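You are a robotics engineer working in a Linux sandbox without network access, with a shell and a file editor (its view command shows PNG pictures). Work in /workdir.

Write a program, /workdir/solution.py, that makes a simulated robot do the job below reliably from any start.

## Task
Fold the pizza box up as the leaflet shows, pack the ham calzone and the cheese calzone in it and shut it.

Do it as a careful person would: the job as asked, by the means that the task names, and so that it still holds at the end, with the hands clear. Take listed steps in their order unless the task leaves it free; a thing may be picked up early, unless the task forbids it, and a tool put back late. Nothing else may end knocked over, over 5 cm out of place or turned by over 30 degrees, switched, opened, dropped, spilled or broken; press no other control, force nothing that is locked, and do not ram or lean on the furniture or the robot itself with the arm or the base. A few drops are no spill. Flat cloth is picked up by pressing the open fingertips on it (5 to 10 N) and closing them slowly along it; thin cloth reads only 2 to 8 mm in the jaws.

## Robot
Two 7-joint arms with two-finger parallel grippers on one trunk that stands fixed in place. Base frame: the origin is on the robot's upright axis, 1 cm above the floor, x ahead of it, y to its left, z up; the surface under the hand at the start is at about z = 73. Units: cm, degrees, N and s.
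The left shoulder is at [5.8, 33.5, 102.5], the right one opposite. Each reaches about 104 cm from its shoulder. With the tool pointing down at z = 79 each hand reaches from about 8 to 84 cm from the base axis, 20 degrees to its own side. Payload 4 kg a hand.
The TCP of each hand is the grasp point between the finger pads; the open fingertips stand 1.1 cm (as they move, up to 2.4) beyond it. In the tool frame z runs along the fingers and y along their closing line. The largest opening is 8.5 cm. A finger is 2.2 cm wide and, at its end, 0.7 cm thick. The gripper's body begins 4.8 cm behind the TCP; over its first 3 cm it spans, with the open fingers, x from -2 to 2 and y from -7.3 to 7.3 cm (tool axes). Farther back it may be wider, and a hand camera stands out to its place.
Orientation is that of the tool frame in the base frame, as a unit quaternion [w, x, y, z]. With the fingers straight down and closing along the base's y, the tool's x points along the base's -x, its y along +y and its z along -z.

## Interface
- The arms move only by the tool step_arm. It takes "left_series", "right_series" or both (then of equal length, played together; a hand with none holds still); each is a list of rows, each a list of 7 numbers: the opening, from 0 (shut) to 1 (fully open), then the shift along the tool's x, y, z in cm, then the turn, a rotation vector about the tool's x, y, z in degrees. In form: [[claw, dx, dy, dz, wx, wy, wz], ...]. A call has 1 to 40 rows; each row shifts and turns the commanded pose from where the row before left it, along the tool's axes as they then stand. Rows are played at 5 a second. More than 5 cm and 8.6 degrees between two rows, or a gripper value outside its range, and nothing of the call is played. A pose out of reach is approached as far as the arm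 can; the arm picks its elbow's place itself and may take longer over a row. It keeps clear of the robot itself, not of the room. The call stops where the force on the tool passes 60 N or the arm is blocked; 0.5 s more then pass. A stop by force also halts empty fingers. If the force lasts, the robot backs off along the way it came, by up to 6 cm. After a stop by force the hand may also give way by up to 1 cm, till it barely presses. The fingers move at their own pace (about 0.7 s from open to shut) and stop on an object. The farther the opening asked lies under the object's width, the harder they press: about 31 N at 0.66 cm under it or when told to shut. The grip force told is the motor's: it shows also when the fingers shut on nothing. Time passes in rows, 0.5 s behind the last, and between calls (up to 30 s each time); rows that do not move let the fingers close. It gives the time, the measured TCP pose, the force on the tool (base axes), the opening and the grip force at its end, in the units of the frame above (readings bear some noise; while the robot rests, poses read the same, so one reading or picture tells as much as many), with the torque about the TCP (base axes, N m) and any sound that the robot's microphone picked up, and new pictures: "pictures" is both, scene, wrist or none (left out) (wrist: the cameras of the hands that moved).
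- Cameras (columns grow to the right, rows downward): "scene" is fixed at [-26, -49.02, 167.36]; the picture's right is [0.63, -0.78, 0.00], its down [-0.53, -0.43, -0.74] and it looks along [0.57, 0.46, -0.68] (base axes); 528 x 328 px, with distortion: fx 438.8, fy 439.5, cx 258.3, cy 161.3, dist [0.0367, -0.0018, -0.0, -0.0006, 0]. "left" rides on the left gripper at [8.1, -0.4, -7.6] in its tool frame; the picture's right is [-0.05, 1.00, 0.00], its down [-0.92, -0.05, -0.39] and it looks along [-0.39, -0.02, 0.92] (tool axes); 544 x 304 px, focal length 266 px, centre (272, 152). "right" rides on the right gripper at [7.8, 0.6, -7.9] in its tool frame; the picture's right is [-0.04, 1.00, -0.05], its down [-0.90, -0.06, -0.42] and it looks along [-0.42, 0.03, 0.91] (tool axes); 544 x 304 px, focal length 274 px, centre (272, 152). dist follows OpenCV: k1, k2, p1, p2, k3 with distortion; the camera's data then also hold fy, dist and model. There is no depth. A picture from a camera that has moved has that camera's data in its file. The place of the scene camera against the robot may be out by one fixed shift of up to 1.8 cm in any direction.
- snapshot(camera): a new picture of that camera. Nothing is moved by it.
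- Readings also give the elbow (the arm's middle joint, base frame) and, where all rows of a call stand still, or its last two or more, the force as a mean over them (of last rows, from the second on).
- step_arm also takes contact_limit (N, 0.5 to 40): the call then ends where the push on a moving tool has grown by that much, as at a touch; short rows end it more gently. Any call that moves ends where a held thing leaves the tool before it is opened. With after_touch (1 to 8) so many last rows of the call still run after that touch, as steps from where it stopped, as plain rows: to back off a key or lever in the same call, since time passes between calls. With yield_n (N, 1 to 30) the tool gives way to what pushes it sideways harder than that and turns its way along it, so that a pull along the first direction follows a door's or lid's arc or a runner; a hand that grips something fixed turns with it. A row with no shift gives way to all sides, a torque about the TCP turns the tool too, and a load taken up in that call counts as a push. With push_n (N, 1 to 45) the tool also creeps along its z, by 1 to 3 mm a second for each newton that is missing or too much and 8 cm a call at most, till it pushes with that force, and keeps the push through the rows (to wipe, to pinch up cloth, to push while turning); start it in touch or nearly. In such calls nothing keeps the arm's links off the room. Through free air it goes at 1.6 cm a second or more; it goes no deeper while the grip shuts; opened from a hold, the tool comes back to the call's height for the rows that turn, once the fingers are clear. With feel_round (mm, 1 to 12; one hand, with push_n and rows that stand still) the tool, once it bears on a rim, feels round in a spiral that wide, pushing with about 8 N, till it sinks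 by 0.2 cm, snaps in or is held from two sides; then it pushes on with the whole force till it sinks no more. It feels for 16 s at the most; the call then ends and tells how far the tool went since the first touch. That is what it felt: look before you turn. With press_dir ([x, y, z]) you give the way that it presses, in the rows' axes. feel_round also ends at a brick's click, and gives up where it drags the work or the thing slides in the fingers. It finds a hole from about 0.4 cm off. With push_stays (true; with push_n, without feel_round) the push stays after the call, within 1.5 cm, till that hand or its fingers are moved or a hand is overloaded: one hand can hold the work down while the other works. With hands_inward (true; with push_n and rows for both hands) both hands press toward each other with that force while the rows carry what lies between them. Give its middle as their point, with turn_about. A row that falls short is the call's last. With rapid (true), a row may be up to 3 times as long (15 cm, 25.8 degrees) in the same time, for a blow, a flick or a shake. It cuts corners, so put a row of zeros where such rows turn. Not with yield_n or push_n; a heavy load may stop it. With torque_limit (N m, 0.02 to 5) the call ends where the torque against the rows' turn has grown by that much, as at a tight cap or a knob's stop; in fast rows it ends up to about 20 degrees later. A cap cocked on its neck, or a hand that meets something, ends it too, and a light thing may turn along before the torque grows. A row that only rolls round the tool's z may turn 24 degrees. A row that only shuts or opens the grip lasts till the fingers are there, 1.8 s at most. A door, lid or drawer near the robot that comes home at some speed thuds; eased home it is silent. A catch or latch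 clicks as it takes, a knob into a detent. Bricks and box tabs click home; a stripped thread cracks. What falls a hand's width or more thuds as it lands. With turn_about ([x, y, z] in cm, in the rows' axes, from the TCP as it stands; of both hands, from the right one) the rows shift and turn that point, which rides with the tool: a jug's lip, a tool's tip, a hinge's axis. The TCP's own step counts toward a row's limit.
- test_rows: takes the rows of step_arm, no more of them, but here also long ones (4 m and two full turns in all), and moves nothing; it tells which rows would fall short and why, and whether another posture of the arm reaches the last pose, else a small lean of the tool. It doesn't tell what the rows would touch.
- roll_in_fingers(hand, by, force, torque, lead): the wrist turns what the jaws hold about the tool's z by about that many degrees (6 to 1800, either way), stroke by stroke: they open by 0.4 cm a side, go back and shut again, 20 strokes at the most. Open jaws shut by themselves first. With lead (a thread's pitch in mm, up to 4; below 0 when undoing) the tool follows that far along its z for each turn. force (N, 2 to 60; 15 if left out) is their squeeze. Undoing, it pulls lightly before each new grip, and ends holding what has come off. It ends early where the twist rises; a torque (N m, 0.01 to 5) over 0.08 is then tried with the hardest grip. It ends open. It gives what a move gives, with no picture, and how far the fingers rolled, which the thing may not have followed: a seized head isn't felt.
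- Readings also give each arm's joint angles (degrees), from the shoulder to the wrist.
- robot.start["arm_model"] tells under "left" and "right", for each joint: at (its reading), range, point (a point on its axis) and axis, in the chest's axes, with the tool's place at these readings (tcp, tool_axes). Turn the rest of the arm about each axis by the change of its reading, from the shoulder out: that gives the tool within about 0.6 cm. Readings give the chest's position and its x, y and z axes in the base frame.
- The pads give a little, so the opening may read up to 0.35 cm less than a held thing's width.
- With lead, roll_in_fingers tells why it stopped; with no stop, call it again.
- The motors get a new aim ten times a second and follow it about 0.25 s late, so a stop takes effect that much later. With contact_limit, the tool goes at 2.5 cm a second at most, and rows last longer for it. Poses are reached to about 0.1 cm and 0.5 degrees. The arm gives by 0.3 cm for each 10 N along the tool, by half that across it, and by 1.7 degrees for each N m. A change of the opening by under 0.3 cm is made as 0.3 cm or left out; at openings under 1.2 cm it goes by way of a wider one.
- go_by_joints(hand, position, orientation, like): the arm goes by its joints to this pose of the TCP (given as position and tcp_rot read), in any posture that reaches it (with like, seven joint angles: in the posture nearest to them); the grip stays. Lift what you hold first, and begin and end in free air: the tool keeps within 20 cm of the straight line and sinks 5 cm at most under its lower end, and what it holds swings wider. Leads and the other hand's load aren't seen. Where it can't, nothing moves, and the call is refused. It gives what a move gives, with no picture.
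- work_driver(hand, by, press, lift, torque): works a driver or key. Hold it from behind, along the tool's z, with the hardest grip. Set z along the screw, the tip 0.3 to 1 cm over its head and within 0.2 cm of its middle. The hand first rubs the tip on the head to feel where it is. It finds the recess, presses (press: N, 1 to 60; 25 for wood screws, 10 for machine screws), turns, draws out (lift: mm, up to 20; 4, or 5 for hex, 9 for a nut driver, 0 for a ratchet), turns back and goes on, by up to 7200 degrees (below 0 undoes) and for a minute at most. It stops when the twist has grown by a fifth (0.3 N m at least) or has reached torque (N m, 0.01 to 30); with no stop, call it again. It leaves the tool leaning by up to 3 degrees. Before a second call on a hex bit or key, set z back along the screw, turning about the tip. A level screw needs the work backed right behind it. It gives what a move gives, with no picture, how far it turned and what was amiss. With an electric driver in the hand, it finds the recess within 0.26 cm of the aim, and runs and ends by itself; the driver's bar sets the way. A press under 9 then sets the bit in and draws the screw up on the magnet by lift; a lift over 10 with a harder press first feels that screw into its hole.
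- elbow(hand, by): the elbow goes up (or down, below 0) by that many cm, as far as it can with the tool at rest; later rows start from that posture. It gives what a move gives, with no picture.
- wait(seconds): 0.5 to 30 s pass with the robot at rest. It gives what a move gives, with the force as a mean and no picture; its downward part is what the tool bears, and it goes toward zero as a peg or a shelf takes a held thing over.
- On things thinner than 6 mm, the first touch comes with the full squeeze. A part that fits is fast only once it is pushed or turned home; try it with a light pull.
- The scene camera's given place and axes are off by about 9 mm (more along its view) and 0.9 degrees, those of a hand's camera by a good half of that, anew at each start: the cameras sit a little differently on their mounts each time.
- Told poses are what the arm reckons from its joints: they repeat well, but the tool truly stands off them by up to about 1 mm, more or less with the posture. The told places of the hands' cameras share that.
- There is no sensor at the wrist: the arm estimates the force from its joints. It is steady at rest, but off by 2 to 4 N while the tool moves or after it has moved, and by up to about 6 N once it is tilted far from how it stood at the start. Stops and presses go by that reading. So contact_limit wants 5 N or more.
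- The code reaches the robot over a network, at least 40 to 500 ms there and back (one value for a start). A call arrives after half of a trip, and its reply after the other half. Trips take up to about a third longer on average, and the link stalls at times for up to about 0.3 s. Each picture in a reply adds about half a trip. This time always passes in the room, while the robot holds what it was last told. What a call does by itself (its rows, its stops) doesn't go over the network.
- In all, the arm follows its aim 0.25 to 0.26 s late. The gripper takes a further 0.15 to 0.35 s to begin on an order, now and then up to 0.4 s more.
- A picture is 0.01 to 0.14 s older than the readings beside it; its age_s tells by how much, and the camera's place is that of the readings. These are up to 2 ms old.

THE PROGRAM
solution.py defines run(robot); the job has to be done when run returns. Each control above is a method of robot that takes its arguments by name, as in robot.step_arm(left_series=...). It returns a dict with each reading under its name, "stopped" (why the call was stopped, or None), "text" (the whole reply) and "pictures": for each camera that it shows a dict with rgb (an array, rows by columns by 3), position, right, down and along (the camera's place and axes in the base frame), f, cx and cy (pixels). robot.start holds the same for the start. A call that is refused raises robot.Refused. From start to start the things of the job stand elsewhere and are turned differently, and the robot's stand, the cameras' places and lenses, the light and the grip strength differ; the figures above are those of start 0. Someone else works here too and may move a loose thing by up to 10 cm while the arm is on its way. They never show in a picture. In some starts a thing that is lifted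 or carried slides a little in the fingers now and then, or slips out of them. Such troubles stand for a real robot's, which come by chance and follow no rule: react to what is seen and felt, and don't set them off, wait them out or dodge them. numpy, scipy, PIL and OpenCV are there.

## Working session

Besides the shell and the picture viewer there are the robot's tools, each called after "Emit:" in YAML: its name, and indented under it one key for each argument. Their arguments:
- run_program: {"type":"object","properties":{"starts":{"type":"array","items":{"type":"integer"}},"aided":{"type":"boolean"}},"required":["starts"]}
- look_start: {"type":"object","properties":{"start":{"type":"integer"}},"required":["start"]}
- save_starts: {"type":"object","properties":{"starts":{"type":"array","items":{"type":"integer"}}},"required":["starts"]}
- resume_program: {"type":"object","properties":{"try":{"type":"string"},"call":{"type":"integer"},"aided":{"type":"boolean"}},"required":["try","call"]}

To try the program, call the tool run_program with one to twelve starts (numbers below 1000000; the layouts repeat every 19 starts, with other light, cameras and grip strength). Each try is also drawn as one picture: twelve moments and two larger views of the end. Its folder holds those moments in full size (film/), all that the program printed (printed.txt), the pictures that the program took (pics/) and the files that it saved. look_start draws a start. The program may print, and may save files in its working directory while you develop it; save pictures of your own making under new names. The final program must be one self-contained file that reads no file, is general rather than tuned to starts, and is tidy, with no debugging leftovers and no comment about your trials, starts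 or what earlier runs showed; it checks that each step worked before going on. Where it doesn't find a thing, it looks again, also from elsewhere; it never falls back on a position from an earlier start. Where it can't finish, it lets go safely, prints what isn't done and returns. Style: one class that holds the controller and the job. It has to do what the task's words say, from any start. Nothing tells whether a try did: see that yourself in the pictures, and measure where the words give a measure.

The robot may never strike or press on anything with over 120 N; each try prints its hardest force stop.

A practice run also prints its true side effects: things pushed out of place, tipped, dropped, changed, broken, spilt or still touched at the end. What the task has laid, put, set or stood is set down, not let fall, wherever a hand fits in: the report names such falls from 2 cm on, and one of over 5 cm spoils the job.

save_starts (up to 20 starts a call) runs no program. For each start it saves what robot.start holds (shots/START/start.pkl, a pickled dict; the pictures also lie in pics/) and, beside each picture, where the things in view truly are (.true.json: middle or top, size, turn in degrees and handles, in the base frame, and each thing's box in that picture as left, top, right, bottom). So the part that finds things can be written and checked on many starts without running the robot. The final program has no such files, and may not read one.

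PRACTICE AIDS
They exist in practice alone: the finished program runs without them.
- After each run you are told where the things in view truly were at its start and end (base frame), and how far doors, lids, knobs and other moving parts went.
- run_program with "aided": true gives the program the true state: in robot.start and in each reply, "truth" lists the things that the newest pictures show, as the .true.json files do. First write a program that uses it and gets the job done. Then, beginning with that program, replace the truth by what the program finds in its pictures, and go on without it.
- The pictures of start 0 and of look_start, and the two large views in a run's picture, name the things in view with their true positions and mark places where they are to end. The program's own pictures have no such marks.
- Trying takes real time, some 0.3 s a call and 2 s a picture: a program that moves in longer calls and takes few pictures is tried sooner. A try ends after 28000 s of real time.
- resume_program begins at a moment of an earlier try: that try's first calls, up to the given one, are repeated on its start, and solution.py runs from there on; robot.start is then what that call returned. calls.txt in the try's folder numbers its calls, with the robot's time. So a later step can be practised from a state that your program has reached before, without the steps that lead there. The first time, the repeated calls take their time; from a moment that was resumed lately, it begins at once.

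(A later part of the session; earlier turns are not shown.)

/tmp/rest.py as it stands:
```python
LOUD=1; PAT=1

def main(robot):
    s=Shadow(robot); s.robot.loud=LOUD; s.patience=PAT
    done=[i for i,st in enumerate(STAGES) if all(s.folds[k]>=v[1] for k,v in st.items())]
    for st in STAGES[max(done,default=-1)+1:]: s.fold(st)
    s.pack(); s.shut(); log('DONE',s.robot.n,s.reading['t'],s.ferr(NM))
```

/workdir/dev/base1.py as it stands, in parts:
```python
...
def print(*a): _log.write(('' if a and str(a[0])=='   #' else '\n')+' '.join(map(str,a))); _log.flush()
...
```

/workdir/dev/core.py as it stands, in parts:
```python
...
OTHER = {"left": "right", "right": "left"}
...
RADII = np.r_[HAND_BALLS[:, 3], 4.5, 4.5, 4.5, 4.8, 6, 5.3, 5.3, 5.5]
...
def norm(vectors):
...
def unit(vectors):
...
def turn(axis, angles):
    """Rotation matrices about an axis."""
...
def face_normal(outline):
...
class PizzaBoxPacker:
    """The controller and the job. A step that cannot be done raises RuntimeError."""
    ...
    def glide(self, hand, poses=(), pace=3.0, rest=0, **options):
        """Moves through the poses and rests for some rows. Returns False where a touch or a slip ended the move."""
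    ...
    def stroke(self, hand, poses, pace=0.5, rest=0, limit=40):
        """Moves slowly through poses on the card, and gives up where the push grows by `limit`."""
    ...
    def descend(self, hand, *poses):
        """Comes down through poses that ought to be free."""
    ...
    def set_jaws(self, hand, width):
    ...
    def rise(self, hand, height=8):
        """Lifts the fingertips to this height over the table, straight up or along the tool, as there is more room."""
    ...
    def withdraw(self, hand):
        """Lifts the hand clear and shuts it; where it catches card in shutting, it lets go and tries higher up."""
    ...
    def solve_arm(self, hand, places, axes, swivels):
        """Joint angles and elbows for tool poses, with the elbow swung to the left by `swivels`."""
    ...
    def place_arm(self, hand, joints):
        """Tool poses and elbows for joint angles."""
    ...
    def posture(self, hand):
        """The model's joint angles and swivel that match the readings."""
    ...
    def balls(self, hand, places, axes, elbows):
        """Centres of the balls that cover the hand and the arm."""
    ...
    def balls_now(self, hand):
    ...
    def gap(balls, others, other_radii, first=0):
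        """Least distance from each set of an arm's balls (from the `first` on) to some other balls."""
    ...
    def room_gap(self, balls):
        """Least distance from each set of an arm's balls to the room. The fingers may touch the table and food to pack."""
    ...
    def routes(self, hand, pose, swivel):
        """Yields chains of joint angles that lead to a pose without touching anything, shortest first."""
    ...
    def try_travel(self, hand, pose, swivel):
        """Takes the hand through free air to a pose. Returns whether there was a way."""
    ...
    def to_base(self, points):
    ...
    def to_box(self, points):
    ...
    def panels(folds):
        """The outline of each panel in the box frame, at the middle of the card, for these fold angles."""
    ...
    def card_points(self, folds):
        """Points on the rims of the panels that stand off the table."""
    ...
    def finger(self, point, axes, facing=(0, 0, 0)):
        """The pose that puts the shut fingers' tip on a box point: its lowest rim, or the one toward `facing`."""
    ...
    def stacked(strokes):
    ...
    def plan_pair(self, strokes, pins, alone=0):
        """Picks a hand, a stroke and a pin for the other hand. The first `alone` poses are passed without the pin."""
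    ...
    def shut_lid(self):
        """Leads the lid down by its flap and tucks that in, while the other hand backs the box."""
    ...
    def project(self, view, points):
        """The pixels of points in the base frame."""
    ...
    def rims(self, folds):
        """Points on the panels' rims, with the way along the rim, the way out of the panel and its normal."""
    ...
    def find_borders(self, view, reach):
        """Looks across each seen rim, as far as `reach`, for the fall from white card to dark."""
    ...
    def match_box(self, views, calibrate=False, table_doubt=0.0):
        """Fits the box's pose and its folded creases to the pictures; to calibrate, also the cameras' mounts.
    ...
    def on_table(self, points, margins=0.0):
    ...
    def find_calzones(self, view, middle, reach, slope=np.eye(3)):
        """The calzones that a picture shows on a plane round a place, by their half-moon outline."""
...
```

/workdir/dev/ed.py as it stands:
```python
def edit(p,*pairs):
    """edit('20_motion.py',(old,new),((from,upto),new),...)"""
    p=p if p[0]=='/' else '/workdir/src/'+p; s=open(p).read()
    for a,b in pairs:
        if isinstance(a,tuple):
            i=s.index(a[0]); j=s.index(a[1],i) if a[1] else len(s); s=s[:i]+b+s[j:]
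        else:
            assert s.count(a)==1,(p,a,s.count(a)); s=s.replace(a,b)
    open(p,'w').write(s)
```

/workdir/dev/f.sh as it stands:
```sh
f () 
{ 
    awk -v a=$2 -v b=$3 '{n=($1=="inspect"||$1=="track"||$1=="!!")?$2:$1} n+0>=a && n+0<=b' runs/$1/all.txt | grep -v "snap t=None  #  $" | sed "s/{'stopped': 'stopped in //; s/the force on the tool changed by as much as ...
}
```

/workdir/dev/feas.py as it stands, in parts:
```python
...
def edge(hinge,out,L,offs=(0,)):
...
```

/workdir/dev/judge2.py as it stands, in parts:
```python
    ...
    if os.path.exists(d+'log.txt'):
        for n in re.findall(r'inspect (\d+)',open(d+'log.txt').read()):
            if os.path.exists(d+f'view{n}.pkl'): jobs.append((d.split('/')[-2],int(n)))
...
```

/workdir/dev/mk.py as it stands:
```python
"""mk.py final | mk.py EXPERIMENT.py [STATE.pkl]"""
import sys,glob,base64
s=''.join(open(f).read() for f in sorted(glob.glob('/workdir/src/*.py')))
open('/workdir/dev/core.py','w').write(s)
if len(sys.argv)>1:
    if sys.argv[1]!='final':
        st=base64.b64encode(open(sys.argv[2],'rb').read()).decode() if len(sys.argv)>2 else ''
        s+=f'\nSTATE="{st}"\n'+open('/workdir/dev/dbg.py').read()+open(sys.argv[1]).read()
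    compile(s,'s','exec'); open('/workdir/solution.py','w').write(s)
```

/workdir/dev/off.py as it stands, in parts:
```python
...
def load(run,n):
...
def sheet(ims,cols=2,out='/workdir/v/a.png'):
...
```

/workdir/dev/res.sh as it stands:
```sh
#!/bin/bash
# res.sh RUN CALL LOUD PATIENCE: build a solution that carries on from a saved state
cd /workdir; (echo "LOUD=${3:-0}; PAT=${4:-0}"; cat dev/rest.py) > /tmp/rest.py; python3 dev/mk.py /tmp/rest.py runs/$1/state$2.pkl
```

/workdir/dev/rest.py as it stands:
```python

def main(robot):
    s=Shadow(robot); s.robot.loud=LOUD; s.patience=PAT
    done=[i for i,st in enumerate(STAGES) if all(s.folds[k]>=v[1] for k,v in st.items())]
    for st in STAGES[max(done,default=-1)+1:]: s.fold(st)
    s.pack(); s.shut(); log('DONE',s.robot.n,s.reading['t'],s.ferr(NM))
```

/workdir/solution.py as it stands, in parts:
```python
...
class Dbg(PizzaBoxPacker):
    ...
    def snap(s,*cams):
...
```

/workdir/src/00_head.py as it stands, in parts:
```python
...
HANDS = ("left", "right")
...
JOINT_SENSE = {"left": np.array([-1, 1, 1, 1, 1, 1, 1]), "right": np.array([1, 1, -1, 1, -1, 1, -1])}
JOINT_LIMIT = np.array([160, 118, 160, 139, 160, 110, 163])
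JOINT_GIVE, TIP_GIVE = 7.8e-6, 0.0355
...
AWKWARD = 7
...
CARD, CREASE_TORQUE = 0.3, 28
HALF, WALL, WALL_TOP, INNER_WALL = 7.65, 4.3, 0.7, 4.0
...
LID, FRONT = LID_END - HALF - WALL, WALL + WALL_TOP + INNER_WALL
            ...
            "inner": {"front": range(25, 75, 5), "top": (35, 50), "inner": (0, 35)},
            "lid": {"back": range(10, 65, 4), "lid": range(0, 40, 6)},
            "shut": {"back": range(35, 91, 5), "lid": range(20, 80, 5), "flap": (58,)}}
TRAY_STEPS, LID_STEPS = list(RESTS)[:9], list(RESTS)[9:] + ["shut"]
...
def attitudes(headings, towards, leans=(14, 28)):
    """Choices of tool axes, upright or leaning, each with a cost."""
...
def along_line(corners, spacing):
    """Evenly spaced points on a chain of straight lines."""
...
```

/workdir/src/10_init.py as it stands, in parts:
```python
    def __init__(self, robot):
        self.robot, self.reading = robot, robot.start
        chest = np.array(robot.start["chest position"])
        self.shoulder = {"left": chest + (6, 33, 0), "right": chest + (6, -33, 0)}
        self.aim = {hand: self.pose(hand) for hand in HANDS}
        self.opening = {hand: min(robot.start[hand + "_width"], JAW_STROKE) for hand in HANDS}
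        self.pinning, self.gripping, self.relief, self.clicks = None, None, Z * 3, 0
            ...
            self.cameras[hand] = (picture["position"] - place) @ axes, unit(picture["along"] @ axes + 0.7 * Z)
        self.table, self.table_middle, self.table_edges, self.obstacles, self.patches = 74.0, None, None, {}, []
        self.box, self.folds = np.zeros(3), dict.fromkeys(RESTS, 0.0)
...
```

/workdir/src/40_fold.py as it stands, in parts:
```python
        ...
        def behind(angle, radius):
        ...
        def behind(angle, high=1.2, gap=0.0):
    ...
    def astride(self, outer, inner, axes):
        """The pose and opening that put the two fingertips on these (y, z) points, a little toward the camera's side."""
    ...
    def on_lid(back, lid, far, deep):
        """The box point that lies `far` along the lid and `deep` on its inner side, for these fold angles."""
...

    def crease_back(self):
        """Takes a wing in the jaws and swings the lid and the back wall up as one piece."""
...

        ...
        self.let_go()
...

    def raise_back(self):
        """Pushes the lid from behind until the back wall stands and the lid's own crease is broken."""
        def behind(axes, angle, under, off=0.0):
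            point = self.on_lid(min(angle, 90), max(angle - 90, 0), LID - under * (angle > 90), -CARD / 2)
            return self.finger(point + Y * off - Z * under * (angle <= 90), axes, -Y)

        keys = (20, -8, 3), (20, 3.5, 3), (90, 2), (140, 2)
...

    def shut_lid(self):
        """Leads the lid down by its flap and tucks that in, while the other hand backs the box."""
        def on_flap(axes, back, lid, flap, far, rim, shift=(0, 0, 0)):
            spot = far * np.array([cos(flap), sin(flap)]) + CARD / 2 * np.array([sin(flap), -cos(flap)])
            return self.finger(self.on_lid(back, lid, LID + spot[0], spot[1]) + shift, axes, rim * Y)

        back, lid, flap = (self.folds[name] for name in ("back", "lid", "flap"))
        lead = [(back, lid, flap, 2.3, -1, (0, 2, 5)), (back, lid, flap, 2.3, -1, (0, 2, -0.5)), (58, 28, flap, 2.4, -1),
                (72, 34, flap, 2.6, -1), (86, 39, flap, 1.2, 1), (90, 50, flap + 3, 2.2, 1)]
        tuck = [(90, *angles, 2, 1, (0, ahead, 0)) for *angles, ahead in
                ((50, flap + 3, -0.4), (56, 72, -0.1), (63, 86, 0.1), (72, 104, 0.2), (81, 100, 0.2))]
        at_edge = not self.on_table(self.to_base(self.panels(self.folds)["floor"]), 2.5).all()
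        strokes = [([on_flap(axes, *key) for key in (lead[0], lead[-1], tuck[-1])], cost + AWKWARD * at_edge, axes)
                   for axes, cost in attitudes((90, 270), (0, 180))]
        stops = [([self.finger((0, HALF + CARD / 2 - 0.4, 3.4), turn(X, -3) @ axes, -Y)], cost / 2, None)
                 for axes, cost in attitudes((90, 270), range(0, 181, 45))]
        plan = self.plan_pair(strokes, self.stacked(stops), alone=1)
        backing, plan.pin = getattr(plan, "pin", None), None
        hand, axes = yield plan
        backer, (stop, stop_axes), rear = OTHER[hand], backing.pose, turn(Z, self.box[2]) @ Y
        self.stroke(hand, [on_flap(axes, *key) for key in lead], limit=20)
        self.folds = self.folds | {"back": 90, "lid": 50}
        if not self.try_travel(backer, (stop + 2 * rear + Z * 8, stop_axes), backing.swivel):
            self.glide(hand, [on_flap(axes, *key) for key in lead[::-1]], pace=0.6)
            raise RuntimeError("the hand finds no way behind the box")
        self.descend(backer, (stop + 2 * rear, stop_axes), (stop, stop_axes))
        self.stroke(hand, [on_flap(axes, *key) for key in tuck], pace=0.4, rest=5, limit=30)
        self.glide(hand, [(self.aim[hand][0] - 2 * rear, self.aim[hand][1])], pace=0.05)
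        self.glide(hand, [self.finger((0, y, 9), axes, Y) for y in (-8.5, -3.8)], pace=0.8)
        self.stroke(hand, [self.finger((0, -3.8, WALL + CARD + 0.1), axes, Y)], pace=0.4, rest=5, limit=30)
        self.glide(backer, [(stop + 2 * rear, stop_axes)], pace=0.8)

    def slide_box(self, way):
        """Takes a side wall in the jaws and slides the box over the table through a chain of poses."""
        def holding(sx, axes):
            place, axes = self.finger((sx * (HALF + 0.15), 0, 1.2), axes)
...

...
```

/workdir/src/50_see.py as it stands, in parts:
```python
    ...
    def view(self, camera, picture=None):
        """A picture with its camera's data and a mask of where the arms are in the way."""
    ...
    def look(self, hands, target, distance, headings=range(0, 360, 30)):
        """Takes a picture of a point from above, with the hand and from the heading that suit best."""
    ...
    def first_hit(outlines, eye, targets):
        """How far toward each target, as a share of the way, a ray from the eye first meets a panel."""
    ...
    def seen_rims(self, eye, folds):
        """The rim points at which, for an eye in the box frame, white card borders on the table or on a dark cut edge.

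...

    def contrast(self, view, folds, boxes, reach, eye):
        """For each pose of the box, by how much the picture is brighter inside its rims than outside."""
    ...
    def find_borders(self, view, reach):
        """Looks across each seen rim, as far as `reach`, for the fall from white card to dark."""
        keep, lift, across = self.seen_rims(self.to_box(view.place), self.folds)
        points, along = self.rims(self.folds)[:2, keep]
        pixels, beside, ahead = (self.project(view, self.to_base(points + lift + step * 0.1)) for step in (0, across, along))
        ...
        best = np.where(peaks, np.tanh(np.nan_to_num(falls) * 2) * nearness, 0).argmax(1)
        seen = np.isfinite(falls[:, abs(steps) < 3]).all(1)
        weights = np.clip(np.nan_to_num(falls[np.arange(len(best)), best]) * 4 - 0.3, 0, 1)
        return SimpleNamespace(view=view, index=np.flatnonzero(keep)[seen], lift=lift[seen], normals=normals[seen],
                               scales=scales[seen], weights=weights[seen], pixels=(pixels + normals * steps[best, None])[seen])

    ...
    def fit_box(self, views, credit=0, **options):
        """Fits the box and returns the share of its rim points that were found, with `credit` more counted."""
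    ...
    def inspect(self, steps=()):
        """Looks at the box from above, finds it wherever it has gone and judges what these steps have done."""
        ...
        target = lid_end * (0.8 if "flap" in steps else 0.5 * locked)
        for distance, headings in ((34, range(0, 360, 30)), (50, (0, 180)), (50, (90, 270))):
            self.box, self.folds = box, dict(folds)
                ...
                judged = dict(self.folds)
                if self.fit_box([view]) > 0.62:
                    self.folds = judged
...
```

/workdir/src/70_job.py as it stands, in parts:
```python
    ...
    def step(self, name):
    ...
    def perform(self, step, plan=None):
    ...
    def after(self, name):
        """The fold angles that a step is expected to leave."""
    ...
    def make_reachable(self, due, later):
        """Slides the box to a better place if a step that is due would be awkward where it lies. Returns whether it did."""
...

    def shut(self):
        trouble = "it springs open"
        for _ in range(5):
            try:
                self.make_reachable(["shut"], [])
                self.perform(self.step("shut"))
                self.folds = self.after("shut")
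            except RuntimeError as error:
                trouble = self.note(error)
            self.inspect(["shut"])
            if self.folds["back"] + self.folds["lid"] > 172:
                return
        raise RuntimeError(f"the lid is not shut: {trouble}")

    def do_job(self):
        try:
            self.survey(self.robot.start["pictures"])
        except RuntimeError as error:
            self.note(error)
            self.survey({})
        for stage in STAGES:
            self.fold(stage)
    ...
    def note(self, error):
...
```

```bash
cd /workdir; cat > /tmp/r.py <<'E'
from off import *
for r,n,m in (('083_start64',430,427),('083_start66',396,392)):
    s=load(r,n); now=s.reading; s.reading=pickle.load(open(f'runs/{r}/view{m}.pkl','rb'))[0]
    g=s.shut_lid(); p=next(g); bk=g.gi_frame.f_locals['backing']; h=p.hand; o=OTHER[h]; s.reading=now
    stop,ax=bk.pose; rear=turn(Z,s.box[2])@Y
    for up in (0,4,8):
        pose=(stop+2*rear*(up>0)+Z*up,ax); j,e=s.solve_arm(o,*pose,np.array(bk.swivel)); B=s.balls(o,*pose,e)
        print(r,h,round(p.cost,1),up,j,'room',s.room_gap(B).round(1),'other',s.gap(B,p.balls[1],RADII).round(1))
    print(' now',s.posture(o)[0],s.to_box(s.pose(o)[0]),s.gap(s.balls_now(o),p.balls[1],RADII).round(1))
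for n in (403,416,419,421):
    s=load('083_start60',n); f=s.match_box([s.v]); b=s.find_borders(s.v,.2); P=s.to_base(s.rims(s.folds)[0][b.index]); e=s.v.place
    on=s.on_table(e+(P-e)*((e[2]-s.table)/(e[2]-P[:,2]))[:,None]); print(n,len(f),f.mean().round(2),len(on),on.mean().round(2),(b.weights[on]>.2).mean().round(2),(b.weights[P[:,2]<s.table+5]>.2).mean().round(2))
E
dev/py /tmp/r.py
```

```text
Traceback (most recent call last):
  File "/tmp/r.py", line 3, in <module>
    s=load(r,n); now=s.reading; s.reading=pickle.load(open(f'runs/{r}/view{m}.pkl','rb'))[0]
                                                      ~~~~^^^^^^^^^^^^^^^^^^^^^^^^^^^^^^
FileNotFoundError: [Errno 2] No such file or directory: 'runs/083_start64/view427.pkl'
```

```bash
cd /workdir; sed -i "s#f'runs/#f'/workdir/runs/#" /tmp/r.py; dev/py /tmp/r.py
```

```text
083_start64 right 3.2 0 [  2.1  38.5  24.4 129.1 -41.2  49.1 -80.1] room 4.9 other 6.3
083_start64 right 3.2 4 [  2.6  31.7  28.7 129.7 -34.5  54.3 -83.3] room 3.6 other 5.5
083_start64 right 3.2 8 [  7.1  25.9  33.9 127.6 -30.2  61.3 -88.2] room 3.6 other 4.5
 now [-146.8   11.5 -141.    91.2    7.4   97.6   66.1] [ 9.3 15.1 44. ] 13.4
083_start66 left 3.8 0 [59.5 77.9 15.3 24.2 14.1 86.6 32.6] room 7.3 other 9.9
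083_start66 left 3.8 4 [ 57.7  84.4  15.    0.9  14.5 102.6  36.7] room 11.0 other 11.1
083_start66 left 3.8 8 [ 57.7  81.3  15.    0.9  14.9 105.3  38.2] room 11.1 other 8.5
 now [  9.6  24.4   0.   70.4   0.3  85.3 -69.8] [ -0.9 -30.9  34.1] 13.4
403 235 0.67 237 0.93 0.9 0.97
416 147 0.48 147 0.63 0.77 0.73
419 262 0.62 261 0.71 0.91 0.92
421 289 0.57 285 0.76 0.79 0.86
```

```bash
cd /workdir; . dev/f.sh; f 083_start64 427 434 130; cat > /tmp/r.py <<'E'
from off import *
r,n,m='083_start64',430,427
s=load(r,n); now=s.reading; s.reading=pickle.load(open(f'/workdir/runs/{r}/view{m}.pkl','rb'))[0]
g=s.shut_lid(); p=next(g); bk=g.gi_frame.f_locals['backing']; h=p.hand; o=OTHER[h]; s.reading=now
pl,ax=p.poses[1]; j,e=s.solve_arm(h,pl,ax,np.array(p.swivel)); now[h+'_position']=pl; now[h+'_elbow']=e; now[h+'_tcp_rot']=np.roll(Rotation.from_matrix(ax).as_quat(),1)
s.folds|={'back':90,'lid':50}
stop,ax=bk.pose; rear=turn(Z,s.box[2])@Y; pose=(stop+2*rear+Z*8,ax)
print(next(s.routes(o,pose,bk.swivel),None))
J=np.linspace(s.posture(o)[0],s.solve_arm(o,*pose,np.array(bk.swivel))[0],10); B=s.balls(o,*s.place_arm(o,J))
print(s.room_gap(B),s.gap(B,s.balls_now(h),RADII),s.gap(B,s.to_base(s.card_points(s.folds)),1.))
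E
dev/py /tmp/r.py
```

```text
 inspect 427 0.79 err[-0.1 -0.2 0.2] 
427 shut_lid r c3.2 lean 14 
428 go_b l[9.3 15.1 41.6] F[0 -1 0] # 
429 go_b r[0.6 17.5 23.8] F[1 1 0] # 
 track 430 0.48 moved[0.3 0.5 -0.] err[0.5 -0.1 0.1]
431 step r[0.8 4.5 19.3] F[1 0 0] # LBE=88 RBE=88 BW=69 LID=33 FL=64 
432 step r[0.6 -6.7 13.3] F[2 0 2] # BW=90 LID=46 FL=66 
433 step r[0.7 13.9 19.] F[2 -2 1] # LBE=86 RBE=86 BW=43 LID=22 FL=58 
434 step r[0.7 17.3 23.7] F[2 1 -2] # BW=38 LID=20 
!! 434 the hand finds no way behind the box < perform perform shut_lid
None
[ 5.3  2.4 -0.6 -2.5 -3.2 -2.9 -1.8 -0.3  1.6  3.6] [13.4 14.8 13.3 10.8  8.1  5.3  4.5  4.9  4.2  4.5] [32.2 28.8 25.2 21.3 17.5 14.  11.4 10.1  8.2  6.4]
```

```bash
cd /workdir; cp -r src /tmp/src_083; cat > /tmp/e.py <<'E'
from ed import edit
edit('00_head.py',('JOINT_LIMIT = np.array([160, 118','JOINT_LIMIT = np.array([105, 118'),
('''"lid": {"back": range(10, 65, 4), "lid": range(0, 40, 6)},
            "shut": {"back": range(35, 91, 5), "lid": range(20, 80, 5), "flap": (58,)}}''','''"lid": {"back": range(10, 65, 4), "lid": range(0, 55, 6)},
            "shut": {"back": range(36, 91, 10), "lid": range(21, 82, 6), "flap": (58, 87)}}'''))
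edit('40_fold.py',('''    def crease_back(self):''','''    def behind_lid(self, back, lid, short):
        """The place for the rim of an upright finger that bears on the lid's outer side, `short` of its end."""
        overhangs = back + lid < 90
        return self.on_lid(back, lid, LID - short * (not overhangs), -CARD / 2) - Z * short * overhangs

    def crease_back(self):'''),
('''        def behind(axes, angle, under, off=0.0):
            point = self.on_lid(min(angle, 90), max(angle - 90, 0), LID - under * (angle > 90), -CARD / 2)
            return self.finger(point + Y * off - Z * under * (angle <= 90), axes, -Y)
''','''        def behind(axes, angle, short, off=0.0):
            return self.finger(self.behind_lid(min(angle, 90), max(angle - 90, 0), short) + Y * off, axes, -Y)
'''),
(('    def shut_lid(self):','    def slide_box(self, way):'),'''    def shut_lid(self):
        """Leads the lid down with the rear jaw while the front jaw bends the flap in and the other hand backs the box."""
        angles = along_line([(self.folds["back"], self.folds["lid"]), (88, 44), (89, 66)], 6)
        rears = [self.behind_lid(back, lid, 2.7)[1:] for back, lid in angles]
        lead = [(rear - (7, 0), rear) for rear in (rears[0] + (2.5, 8), rears[0] + (2.5, 0), *rears)]
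        fronts = (-7.3, 9.7), (-7.1, 8.2), (-6.4, 7.1), (-5.85, 6.3), (-6.05, 5), (-7.2, 5), (-8.2, 5.2)
        rears = (66, 3.5), (67, 4), (69, 4.5), (72, 4.5), (81, 4.5), (87, 4.2), (87, 4.2)
        tuck = [(front, self.behind_lid(90, *rear)[1:]) for front, rear in zip(fronts, rears)]
        at_edge = not self.on_table(self.to_base(self.panels(self.folds)["floor"]), 2.5).all()
        strokes = [([self.astride(*tips, axes) for tips in (lead[0], lead[-1], tuck[0], tuck[3], tuck[-1])],
                    cost + AWKWARD * at_edge, axes) for axes, cost in attitudes((0, 180), (0, 180))]
        stops = [([self.finger(point, turn(X, -3) @ axes, -Y) for point in ((0, 7.4, 3.4), (0, 9.4, 11))], cost / 2, None)
                 for axes, cost in attitudes((90, 270), range(0, 181, 45))]
        plan = self.plan_pair(strokes, self.stacked(stops), alone=1)
        backing, plan.pin = getattr(plan, "pin", None), None
        hand, axes = yield plan
        backer, (stop, stop_axes), back_off = OTHER[hand], backing.pose, turn(Z, self.box[2]) @ Y * 2
        self.set_jaws(hand, 7)
        try:
            self.stroke(hand, [self.astride(*tips, axes) for tips in lead], limit=20)
            self.folds = self.folds | {"back": 90, "lid": 66}
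            if not self.try_travel(backer, (stop + back_off + Z * 7.6, stop_axes), backing.swivel):
                raise RuntimeError("the hand finds no way behind the box")
            self.descend(backer, (stop + back_off, stop_axes), (stop, stop_axes))
            self.stroke(hand, [self.astride(*tips, axes) for tips in tuck], pace=0.25, rest=3, limit=25)
        except RuntimeError:
            self.set_jaws(hand, 7)
            self.rise(hand, 21)
            raise
        self.folds = self.after("shut")
        self.withdraw(hand)
        self.stroke(hand, [self.finger((0, -4.5, WALL + CARD + high), axes) for high in (3, 0.1)], rest=5, limit=30)
        self.glide(backer, [(stop + back_off, stop_axes)], pace=0.8)

'''))
edit('70_job.py',(('    def shut(self):','    def do_job(self):'),'''    def shut(self):
        """Shuts the lid, and tries anew as long as a calzone can be seen or the lid stands ajar."""
        opened = self.folds
        for _ in range(5):
            trouble = None
            try:
                self.make_reachable(["shut"], [])
                self.perform(self.step("shut"))
            except RuntimeError as error:
                trouble = self.note(error)
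            self.folds = dict(opened)
            if self.find_calzones(self.look(HANDS, self.to_base(-2 * Y), 40), self.to_base(Z * CARD), 12):
                self.inspect(["lid"])
                continue
            self.folds = self.after("shut")
            self.inspect(["shut"])
            if not trouble and self.folds["back"] + self.folds["lid"] > 172:
                return
        raise RuntimeError(f"the lid is not shut: {trouble or 'it springs open'}")

'''))
edit('50_see.py',('''        seen = np.isfinite(falls[:, abs(steps) < 3]).all(1)
''','''        ground = self.to_base(eye + (points - eye) * eye[2] / np.maximum(eye[2] - points[:, 2:], 1))
        seen = np.isfinite(falls[:, abs(steps) < 3]).all(1)
'''),
('''        keep, lift, across = self.seen_rims(self.to_box(view.place), self.folds)
        points, along''','''        eye = self.to_box(view.place)
        keep, lift, across = self.seen_rims(eye, self.folds)
        points, along'''),
('''* 4 - 0.3, 0, 1)
''','''* 4 - 0.3, 0, 1)
        seen &= self.on_table(ground) | (weights > 0.5)
'''),
('''        for distance, headings in ((34, range(0, 360, 30)), (50, (0, 180)), (50, (90, 270))):''','''        for distance, headings, enough in ((34, range(0, 360, 30), 0.62), (50, (0, 180), 0.56), (50, (90, 270), 0.48)):'''),
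('if self.fit_box([view]) > 0.62:','if self.fit_box([view]) > enough:'))
edit('10_init.py',('self.table, self.table_middle, self.table_edges, self.obstacles, self.patches = 74.0, None, None, {}, []','''self.table, self.table_middle, self.table_edges = 74.0, None, np.zeros((0, 4))
        self.obstacles, self.patches = {}, []'''))
E
dev/py /tmp/e.py; python3 dev/mk.py; cat dev/feas2.py | head -32; cat > /tmp/r.py <<'E'
from off import *
for n in (403,416,419,421):
    s=load('083_start60',n); print(n,s.fit_box([s.v]).round(2),s.box-s.B)
E
dev/py /tmp/r.py; grep -h inspect runs/083*/log.txt | awk '$3<0.72' | cut -c1-90 | head -30
```

```text
from sv import *
class Dry(PizzaBoxPacker):
    loose=[]
    def find_food(s,v): pass
    def look(s,*a): pass
    def inspect(s,*a): pass
    def perform(s,step,plan=None):
        plan=plan or next(step)
        if plan.cost==np.inf: raise RuntimeError('out of reach')
        L=step.gi_frame.f_locals; lean=np.degrees(np.arccos(min(1,-plan.poses[-1][1][2,2])))
        if 'way' in L: s.box=L['way'][-1]; s.o+=f' MOVE{plan.hand[0]}{s.box.round().astype(int)}'
        else: s.o+=f' {plan.hand[0]}{plan.cost:.1f}'+"'"*round(lean/14)
if __name__=='__main__':
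 for d in runs():
    i,s,V,T,B=load(d)
    if str(i) not in sys.argv[1:]: continue
    s.__class__=Dry; s.o=f'{i} {s.box.round().astype(int)}'; t=time.time()
    try:
        for st in STAGES: s.fold(st); s.o+=' |'
        s.make_reachable(['shut'],[]); s.perform(s.step('shut'))
    except RuntimeError as e: s.o+=str(e)
    C=[SimpleNamespace(place=np.array([*T[k]['centre'][:2],s.table+1]),yaw=T[k]['yaw']) for k in ('ham calzone','cheese calzone')]
    s.obstacles={k:v for k,v in s.obstacles.items() if 'food' not in k}
    P=[s.plan_carry(c,b,[o]) for c,o in (C,C[::-1]) for b in BERTHS]
    print(s.o,'PACK',*[f'{p.hand[0]}{p.cost:.1f}/{np.degrees(np.arccos(-p.tag[0][2,2])):.0f}' if p.cost<99 else '-' for p in P],f'{time.time()-t:.0f}s',flush=True)
403 0.65 [-0.1 -0.  -0.5]
416 0.5 [ 0.1 -1.  -2.1]
419 0.62 [-0.  -0.2 -0.1]
421 0.59 [-0.2 -0.  -0.1]
  inspect 271 0.71 err[ 0.   0.3 -0. ] LW=89/88 RW=86/87 FL=60/54
  inspect 325 0.68 err[-0.   0.1 -0.3] LID=25/23
  inspect 327 0.70 err[-0.1  0.1 -0.5] 
  inspect 358 0.68 err[0.1 0.  0.1] 
  inspect 374 0.65 err[-0.   0.1 -0.1] 
  inspect 403 0.65 err[-0.1 -0.  -0.5] 
  inspect 421 0.18 err[ -6.    1.6 -18.8] 
  inspect 423 0.67 err[-0.2  0.2 90.1] BW=94/45 LID=86/23
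  inspect 344 0.65 err[-0.2  0.1 -0.5] 
  inspect 399 0.69 err[-0.1 -0.2  0. ] 
  inspect 437 0.69 err[ -1.7  31.8 128.3] LID=81/20 FL=88/58
  inspect 398 0.64 err[-0.1  0.1 -0.4] 
  inspect 315 0.67 err[-0.1  0.  -0.2] 
  inspect 429 0.71 err[ 0.1  0.2 -0. ] 
  inspect 394 0.71 err[-0.   0.1  0.2] 
  inspect 424 0.71 err[-0.1  0.1  0.1] 
  inspect 457 0.64 err[0.2 4.4 0.6] WT=90/81 IW=90/98 BW=92/3 LID=90/15 FL=90/50
```

```bash
cd /workdir; cat > dev/miss.py <<'E'
from off import *
I=[]
for a in sys.argv[1:]:
    r,n=a.split('@'); s=load(r,int(n)); L=[]; fb=s.find_borders
    def spy(*a): L.append(fb(*a)); return L[-1]
    s.find_borders=spy; f=s.match_box([s.v]); b=L[-1]; P=s.project(s.v,s.to_base(s.rims(s.folds)[0][b.index]+b.lift))
    c=(P.min(0)+P.max(0))/2; h=(P.max(0)-P.min(0)).max()/2+8; k=250/h
    im=cv2.warpAffine(np.uint8(np.clip(s.v.rgb*1.6,0,255)),np.array([[k,0,250-k*c[0]],[0,k,250-k*c[1]]]),(500,500),flags=cv2.INTER_CUBIC)
    for p,q,ok,w in zip(P,b.pixels,f,b.weights):
        p,q=(tuple(np.int32((x-c)*k+250)) for x in (p,q)); cv2.circle(im,p,2,(0,255,0) if ok else (255,0,0) if w>.2 else (0,80,255),-1)
        if not ok and w>.2: cv2.line(im,p,q,(255,255,0))
    I.append(im); print(a,f.mean().round(2),s.box-s.B)
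sheet(I)
E
dev/py dev/miss.py 083_start60@403 083_start60@416 083_start60@421 083_start64@344
```

```text
python3.13: can't open file '/workdir/dev/dev/miss.py': [Errno 2] No such file or directory
```

View /workdir/v/a.png

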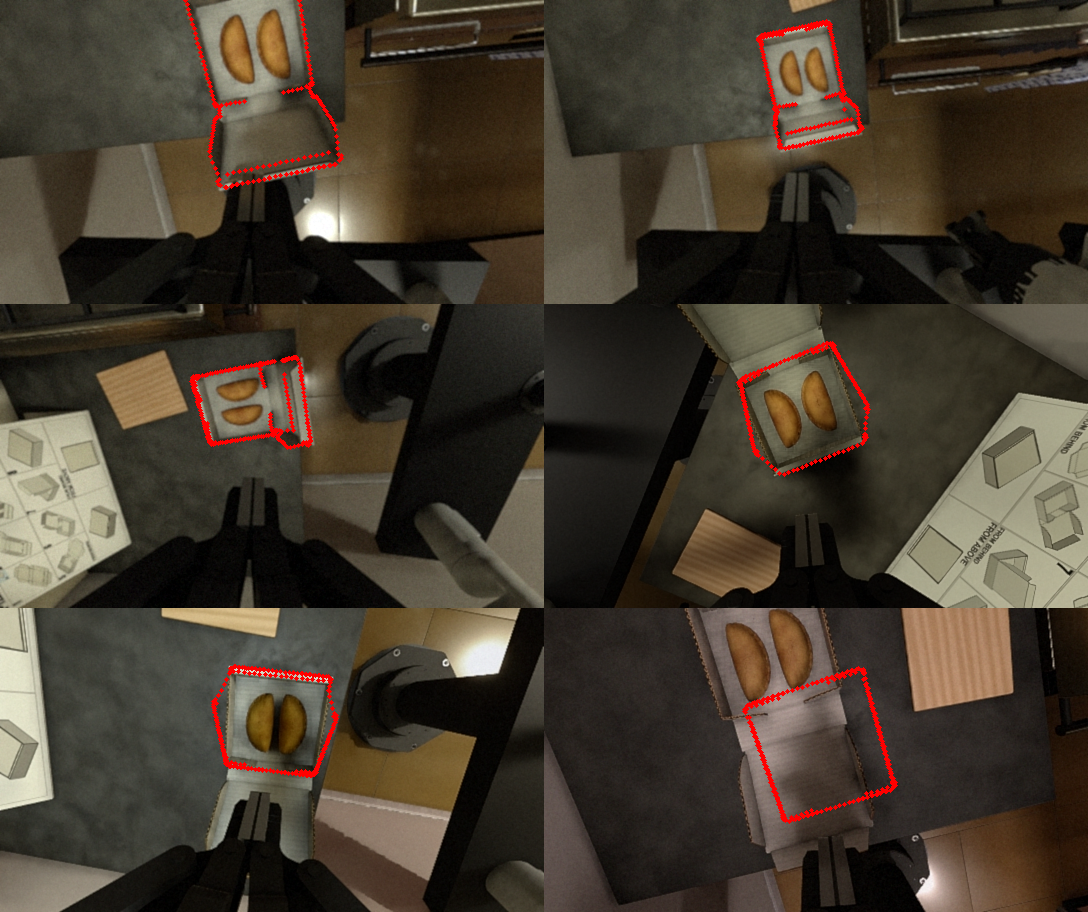

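```bash
cd /workdir; dev/py miss.py 083_start60@403 083_start60@416 083_start60@421 083_start64@344
```

```text
083_start60@403 0.67 [-0.1 -0.  -0.5]
083_start60@416 0.52 [ 0.1 -1.  -2.1]
083_start60@421 0.6 [-0.2 -0.  -0.1]
083_start64@344 0.68 [ 0.  -0.2 -0.5]
```

View /workdir/v/a.png

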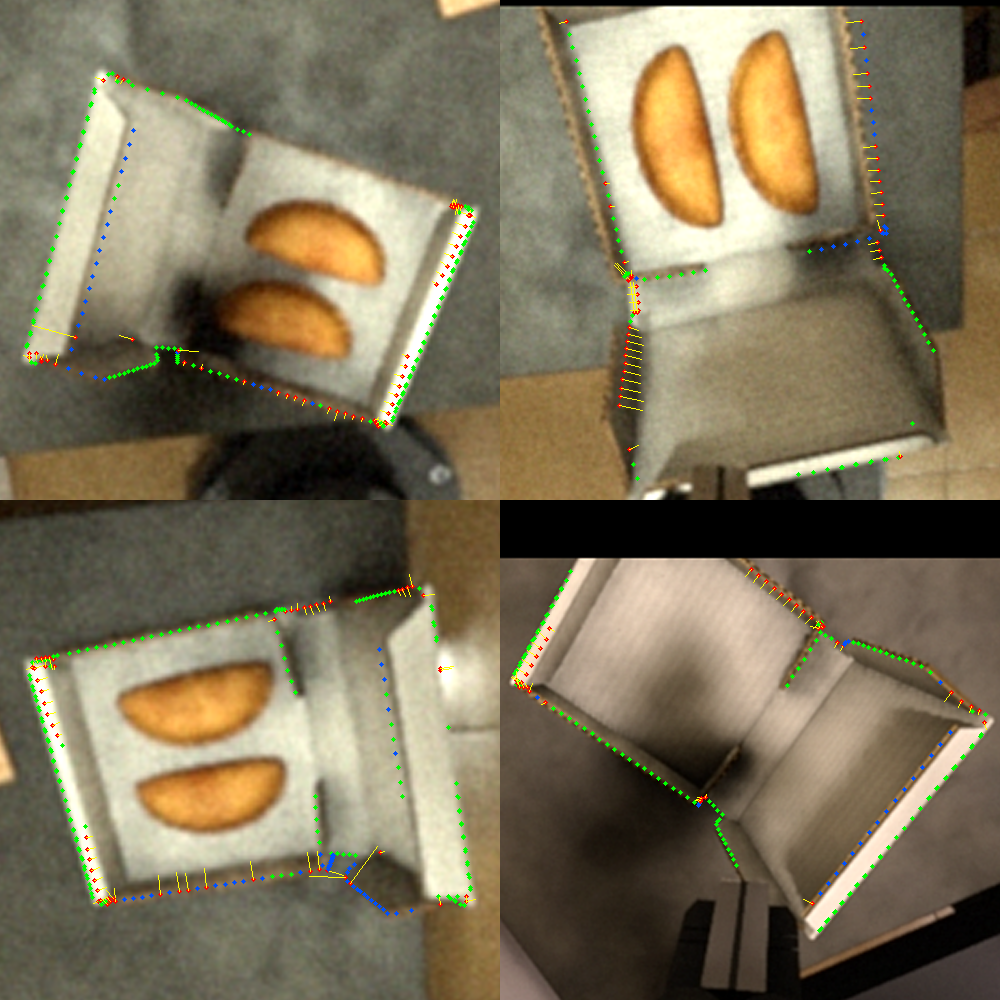

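```bash
cd /workdir; cat > dev/bench.py <<'E'
"""bench.py: fit errors and shares over the saved views"""
from off import *
import os,re
from multiprocessing import Pool
def one(r):
    out=[]; log=open(f'/workdir/runs/{r}/all.txt').read(); K={int(n):k for k,n in re.findall(r'(track|inspect) (\d+)',log)}
    m=re.search(r'\n(\d+) shut_lid',log); end=int(m[1])+4 if m else 422
    c=f'/tmp/bench_{r}.pkl'
    if not os.path.exists(c):
        D=[]
        for n in K:
            if n<=end and os.path.exists(f'/workdir/runs/{r}/view{n}.pkl'):
                s=load(r,n)
                if 'pizza box' in s.T: s.v.colour=s.v.rgb=None; D.append((n,s.__dict__))
        pickle.dump(D,open(c,'wb'))
    for n,d in pickle.load(open(c,'rb')):
        s=PizzaBoxPacker.__new__(PizzaBoxPacker); s.__dict__.update(d); f=s.folds
        st=3 if f['lid']>10 else 2 if f['inner']>70 else 1 if f['front']>10 else 0
        s.box=s.B+np.random.RandomState(n).randn(3)*(.25,.25,1); sh=s.fit_box([s.v],credit=8*(K[n]=='track')); e=s.box-s.B
        out.append((r,n,K[n],st,sh,norm(e[:2]),abs(e[2])))
    return out
if __name__=='__main__':
    R=sum(Pool(2).map(one,[os.path.basename(d) for d in glob.glob('/workdir/runs/083_*')]),[])
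    for k in ('inspect','track'):
        for st in range(4):
            A=np.array([r[4:] for r in R if r[2]==k and r[3]==st])
            print(k,st,len(A),'share min/p10/med %.2f %.2f %.2f'%tuple(np.percentile(A[:,0],(0,10,50))),'err med/p90/max %.2f %.2f %.2f'%tuple(np.percentile(A[:,1],(50,90,100))),'yaw %.1f %.1f'%tuple(np.percentile(A[:,2],(90,100))))
    print([f'{r[0][9:]}@{r[1]} {r[4]:.2f} {r[5]:.1f}' for r in sorted(R,key=lambda r:-r[5])[:7]]); print([f'{r[0][9:]}@{r[1]} {r[4]:.2f}' for r in sorted(R,key=lambda r:r[4])[:7]])
E
export OMP_NUM_THREADS=1; time dev/py bench.py
cat > /tmp/e.py <<'E'
from ed import edit
edit('50_see.py',(('        """The rim points at which, for an eye','    def contrast('),'''        """The rim points at which, for an eye in the box frame, card borders on the table, a shaded wall or a cut edge.

        Returns which they are, their offsets to the visible face and the way across the border from light to dark.
        """
        points, along, out, normal = self.rims(folds)
        outlines, to_eye = self.panels(folds).values(), unit(eye - points)
        walls = [outline for outline in outlines if abs(face_normal(outline)[2]) < 0.25]
        facing = (normal * to_eye).sum(1, keepdims=True)
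        normal, across = normal * np.sign(facing), unit(np.cross(along, to_eye)) * np.sign(facing)
        beyond, wall = (self.first_hit(some, eye, points + 0.6 * across) for some in (outlines, walls))
        backed, lit = np.isfinite(beyond), normal[:, 2] > 0.45
        convex = ~self.cut & (beyond > 1)
        lift = np.where(convex[:, None], across, normal - out * ~self.cut[:, None]) * CARD / 2
        visible = self.first_hit(outlines, eye, points + lift + 0.05 * across) > np.where(backed, 0.997, 0.98)
        dark_cut = self.cut & ((out * to_eye).sum(1) > 0.7) & (points[:, 2] > 1)
        keep = visible & (abs(facing[:, 0]) > 0.08) & (dark_cut | ~backed | (normal[:, 2] > 0.9) & (wall == beyond))
        return keep, *(np.where((backed & ~lit)[:, None], -way, way)[keep] for way in (lift, across))

'''))
E
dev/py /tmp/e.py; python3 dev/mk.py; time dev/py bench.py
```

```text
inspect 0 41 share min/p10/med 0.80 0.86 0.92 err med/p90/max 0.11 0.19 0.29 yaw 0.4 0.6
inspect 1 27 share min/p10/med 0.81 0.83 0.88 err med/p90/max 0.10 0.17 0.19 yaw 0.3 0.3
inspect 2 60 share min/p10/med 0.67 0.73 0.80 err med/p90/max 0.11 0.25 0.33 yaw 0.4 1.1
inspect 3 62 share min/p10/med 0.58 0.69 0.76 err med/p90/max 0.13 0.20 0.42 yaw 0.6 0.9
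track 0 195 share min/p10/med 0.56 0.86 0.97 err med/p90/max 0.21 0.38 1.05 yaw 0.7 1.9
track 1 51 share min/p10/med 0.90 0.92 0.98 err med/p90/max 0.19 0.35 0.47 yaw 0.6 0.8
track 2 144 share min/p10/med 0.51 0.81 0.94 err med/p90/max 0.20 0.36 0.61 yaw 0.6 1.5
track 3 19 share min/p10/med 0.49 0.78 0.90 err med/p90/max 0.19 0.33 0.47 yaw 0.6 1.5
['62@26 0.95 1.0', '67@13 0.70 1.0', '69@15 0.56 0.7', '64@24 0.87 0.7', '65@241 1.05 0.6', '62@20 0.90 0.6', '64@13 1.02 0.5']
['64@430 0.49', '65@258 0.51', '69@15 0.56', '60@421 0.58', '64@99 0.60', '70@14 0.62', '60@403 0.64']
inspect 0 41 share min/p10/med 0.70 0.78 0.86 err med/p90/max 0.11 0.21 0.28 yaw 0.4 0.6
inspect 1 27 share min/p10/med 0.70 0.79 0.83 err med/p90/max 0.11 0.18 0.25 yaw 0.3 0.5
inspect 2 60 share min/p10/med 0.64 0.72 0.78 err med/p90/max 0.12 0.22 0.27 yaw 0.5 0.8
inspect 3 62 share min/p10/med 0.63 0.68 0.78 err med/p90/max 0.10 0.21 0.31 yaw 0.6 0.7
track 0 195 share min/p10/med 0.57 0.81 0.93 err med/p90/max 0.22 0.40 1.03 yaw 0.7 1.9
track 1 51 share min/p10/med 0.73 0.83 0.93 err med/p90/max 0.17 0.31 0.42 yaw 0.6 0.8
track 2 144 share min/p10/med 0.57 0.79 0.92 err med/p90/max 0.22 0.39 0.62 yaw 0.7 1.3
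track 3 19 share min/p10/med 0.55 0.73 0.89 err med/p90/max 0.17 0.33 0.45 yaw 0.5 1.0
['67@13 0.72 1.0', '62@26 0.96 1.0', '63@76 1.00 0.9', '64@24 0.87 0.7', '69@15 0.57 0.7', '65@241 1.04 0.6', '64@13 0.99 0.6']
['64@430 0.55', '65@258 0.57', '69@15 0.57', '70@14 0.62', '65@328 0.63', '69@290 0.64', '60@421 0.64']
real	1m50.100s
user	3m14.546s
sys	0m2.318s

real	1m47.918s
user	3m13.823s
sys	0m2.070s
```

```bash
cd /workdir; export OMP_NUM_THREADS=1; cat > /tmp/e.py <<'E'
from ed import edit
edit('50_see.py',(('        """The rim points at which, for an eye','    def contrast('),'''        """The rim points at which, for an eye in the box frame, white card borders on the table or on a cut edge.

        Returns which they are, their offsets to the visible face and the way across the border from light to dark.
        """
        points, along, out, normal = self.rims(folds)
        outlines, to_eye = self.panels(folds).values(), unit(eye - points)
        facing = (normal * to_eye).sum(1, keepdims=True)
        normal, across = normal * np.sign(facing), unit(np.cross(along, to_eye)) * np.sign(facing)
        lift = np.where(self.cut[:, None], normal, across) * CARD / 2
        backed = np.isfinite(self.first_hit(outlines, eye, points + lift + 0.45 * across))
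        visible = self.first_hit(outlines, eye, points + lift + 0.05 * across) > 0.98
        visible &= self.first_hit(outlines, eye, points - 0.1 * out) > 0.999
        dark_cut = self.cut & ((out * to_eye).sum(1) > 0.7) & (points[:, 2] > 1)
        keep = visible & (abs(facing[:, 0]) > 0.08) & (dark_cut | ~backed)
        return keep, *(np.where(backed[:, None] & (normal[:, 2:] < 0.45), -way, way)[keep] for way in (lift, across))

'''))
E
dev/py /tmp/e.py; python3 dev/mk.py; dev/py bench.py
```

```text
inspect 0 41 share min/p10/med 0.81 0.86 0.92 err med/p90/max 0.11 0.19 0.29 yaw 0.4 0.6
inspect 1 27 share min/p10/med 0.81 0.83 0.89 err med/p90/max 0.11 0.17 0.19 yaw 0.3 0.4
inspect 2 60 share min/p10/med 0.71 0.77 0.80 err med/p90/max 0.11 0.26 0.32 yaw 0.4 0.9
inspect 3 62 share min/p10/med 0.60 0.73 0.81 err med/p90/max 0.10 0.19 0.35 yaw 0.5 0.8
track 0 195 share min/p10/med 0.56 0.87 0.97 err med/p90/max 0.21 0.38 1.05 yaw 0.7 1.9
track 1 51 share min/p10/med 0.87 0.95 1.00 err med/p90/max 0.17 0.33 0.46 yaw 0.6 0.8
track 2 144 share min/p10/med 0.55 0.86 0.97 err med/p90/max 0.20 0.39 0.61 yaw 0.6 1.5
track 3 19 share min/p10/med 0.54 0.72 0.90 err med/p90/max 0.20 0.30 0.57 yaw 1.0 2.1
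['62@26 0.95 1.0', '67@13 0.70 1.0', '69@15 0.56 0.7', '64@24 0.87 0.7', '65@241 1.05 0.6', '68@121 1.06 0.6', '62@20 0.90 0.6']
['64@430 0.54', '65@258 0.55', '69@15 0.56', '60@421 0.60', '64@99 0.60', '68@431 0.60', '70@14 0.62']
```

```bash
cd /workdir; export OMP_NUM_THREADS=1; cat > dev/feas4.py <<'E'
"""shut plans from the last packed states"""
from off import *
from feas2 import Dry
import re,os
from multiprocessing import Pool
def one(r):
    log=open(f'/workdir/runs/{r}/log.txt').read()
    if ' pack ' not in log: return r
    n=int(re.search(r'inspect (\d+)',log[log.rindex(' pack '):])[1]); s=load(r,n); s.__class__=Dry; s.o=f'{r} {s.box.round().astype(int)} {next(s.shut_lid()).cost:.1f}'
    try: s.make_reachable(['shut'],[]); s.perform(s.step('shut'))
    except RuntimeError as e: s.o+=str(e)
    return s.o
if __name__=='__main__':
    print('\n'.join(Pool(2).map(one,sorted(os.path.basename(d) for a in sys.argv[1:] for d in glob.glob(f'/workdir/runs/{a}*')))))
E
time dev/py feas4.py 083 079_start57 079_start71
```

```text
079_start57 [  42   15 -298] 2.7 l2.7'
079_start71 [ 47  37 -27] inf MOVEl[  51   43 -187] l5.1
083_start58 [55 23  9] inf MOVEl[ 61  30 139] l3.6
083_start60 [ 53  18 -15] inf MOVEl[ 58   8 105] l3.0
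083_start62 [61 10 14] 3.7 r3.7''
083_start63 [ 38  15 -66] 10.1 MOVEl[ 46  14 104] l1.7
083_start64 [35 24 48] 3.9 r3.9'
083_start65 [ 40  12 -60] 10.8 MOVEl[ 48  14 120] l1.8
083_start66 [55  6 -1] 4.0 r4.0'
083_start67 [ 50  11 161] 2.0 l2.0
083_start68 [ 53  29 -58] inf MOVEl[  55   31 -188] l3.3
083_start69 [ 51   8 -38] inf MOVEr[  53    8 -208] l1.8
083_start70 [ 52   0 -31] 4.5 r4.5''
083_start72 [ 56  11 -17] inf MOVEl[61 23 33] r3.9''
real	0m11.133s
user	0m17.158s
sys	0m2.435s
```

```bash
cd /workdir; n=$(grep -B1 -m1 " shut_lid " runs/083_start67/log.txt | head -1 | awk '{print $2}'); echo $n; dev/res.sh 083_start67 $n 1 0; python3 - <<'E'
s=open('/workdir/solution.py').read()
s=s.replace("            self.stroke(hand, [self.astride(*tips, axes) for tips in tuck], pace=0.25, rest=3, limit=25)","            for tips in tuck: self.stroke(hand, [self.astride(*tips, axes)], pace=0.25, limit=25); self.snap('scene')")
open('/workdir/solution.py','w').write(s)
E
```

```text
419
```

Emit:
resume_program:
  try: "083_start67"
  call: 419
  aided: true

```text
start 67: the program ran to its end; ended at 1178 s after 37 calls; force stops 0; side effects: none; picture: runs/084_start67/film.png
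truly, at the start (base frame, cm): pizza box middle [50.1, 11.2, 73.7], turned -59.0 degrees; ham calzone middle [65.9, -8.0, 75.9], turned -34.0 degrees; pizza box inside top [50.3, 11.3, 73.8], turned -59.0 degrees; cheese calzone middle [74.9, -9.8, 75.9], turned 115.0 degrees; pizza box left back ear middle [53.4, 24.7, 73.7], turned to 0.0 degrees (shut 90.0, open 0.0); pizza box left side middle [45.0, 19.6, 73.7], turned to 0.0 degrees (shut 90.0, open 0.0); pizza box back wall middle [58.5, 16.3, 73.7], turned to -0.0 degrees (shut 90.0, open 0.0); pizza box left lid wing middle [62.2, 28.8, 73.7], turned to 0.0 degrees (shut 90.0, open 0.0); pizza box right front ear middle [46.6, -2.4, 73.7], turned to -0.0 degrees (shut 90.0, open 0.0); pizza box left front ear middle [36.5, 14.4, 73.7], turned to -0.0 degrees (shut 90.0, open 0.0); pizza box lid middle [66.5, 21.1, 73.7], turned to 0.0 degrees (shut 90.0, open 0.0); pizza box front wall middle [41.7, 6.1, 73.7], turned to -0.0 degrees (shut 90.0, open 0.0); baking board middle [70.3, -9.8, 74.1], turned -98.0 degrees; pizza box wall top middle [39.6, 4.8, 73.7], turned to -0.0 degrees (shut 90.0, open 0.0); pizza box right side middle [55.2, 2.8, 73.7], turned to 0.0 degrees (shut 90.0, open 0.0); pizza box right back ear middle [63.5, 7.9, 73.7], turned to 0.0 degrees (shut 90.0, open 0.0)
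truly, at the end (base frame, cm): pizza box inside top [50.2, 11.4, 73.8], turned 160.0 degrees; pizza box left back ear middle [52.8, 2.9, 75.8], turned to 89.3 degrees (shut 90.0, open 0.0); pizza box back wall middle [47.7, 4.2, 75.8], turned to 87.0 degrees (shut 90.0, open 0.0); pizza box left lid wing middle [57.0, 8.7, 76.5], turned to 89.5 degrees (shut 90.0, open 0.0); baking board middle [70.3, -9.8, 74.1], turned -98.0 degrees; pizza box left side middle [57.5, 9.0, 75.8], turned to 90.0 degrees (shut 90.0, open 0.0); pizza box lid middle [50.1, 10.8, 78.1], turned to 92.1 degrees (shut 90.0, open 0.0); pizza box wall top middle [52.8, 18.4, 78.0], turned to 93.9 degrees (shut 90.0, open 0.0); pizza box right lid wing middle [43.4, 13.5, 76.5], turned to 89.9 degrees (shut 90.0, open 0.0); pizza box lid flap middle [52.5, 17.7, 76.5], turned to 87.1 degrees (shut 90.0, open 0.0); pizza box right side middle [43.1, 14.1, 75.8], turned to 89.8 degrees (shut 90.0, open 0.0); pizza box inner wall middle [52.6, 18.1, 75.8], turned to 85.1 degrees (shut 90.0, open 0.0); pizza box front wall middle [52.9, 18.8, 75.8], turned to 89.3 degrees (shut 90.0, open 0.0)
truly, parts that move: pizza box left back ear turns from 90 (shut) to 0 (open) degrees: 0 at the start, -78.9 to 153 on the way, 89.3 at the end; pizza box left side turns from 90 (shut) to 0 (open) degrees: 0 at the start, 0 to 161.4 on the way, 90 at the end; pizza box back wall turns from 90 (shut) to 0 (open) degrees: -0 at the start, -0.2 to 90.6 on the way, 87 at the end; pizza box left lid wing turns from 90 (shut) to 0 (open) degrees: 0 at the start, 0 to 163.9 on the way, 89.5 at the end; pizza box right front ear turns from 90 (shut) to 0 (open) degrees: -0 at the start, -76.4 to 156.6 on the way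, 89.5 at the end; pizza box left front ear turns from 90 (shut) to 0 (open) degrees: -0 at the start, -78.9 to 154.9 on the way, 89.5 at the end; pizza box lid turns from 90 (shut) to 0 (open) degrees: 0 at the start, -13.7 to 92.1 on the way, 92.1 at the end; pizza box front wall turns from 90 (shut) to 0 (open) degrees: -0 at the start, -0 to 90.7 on the way, 89.3 at the end
```

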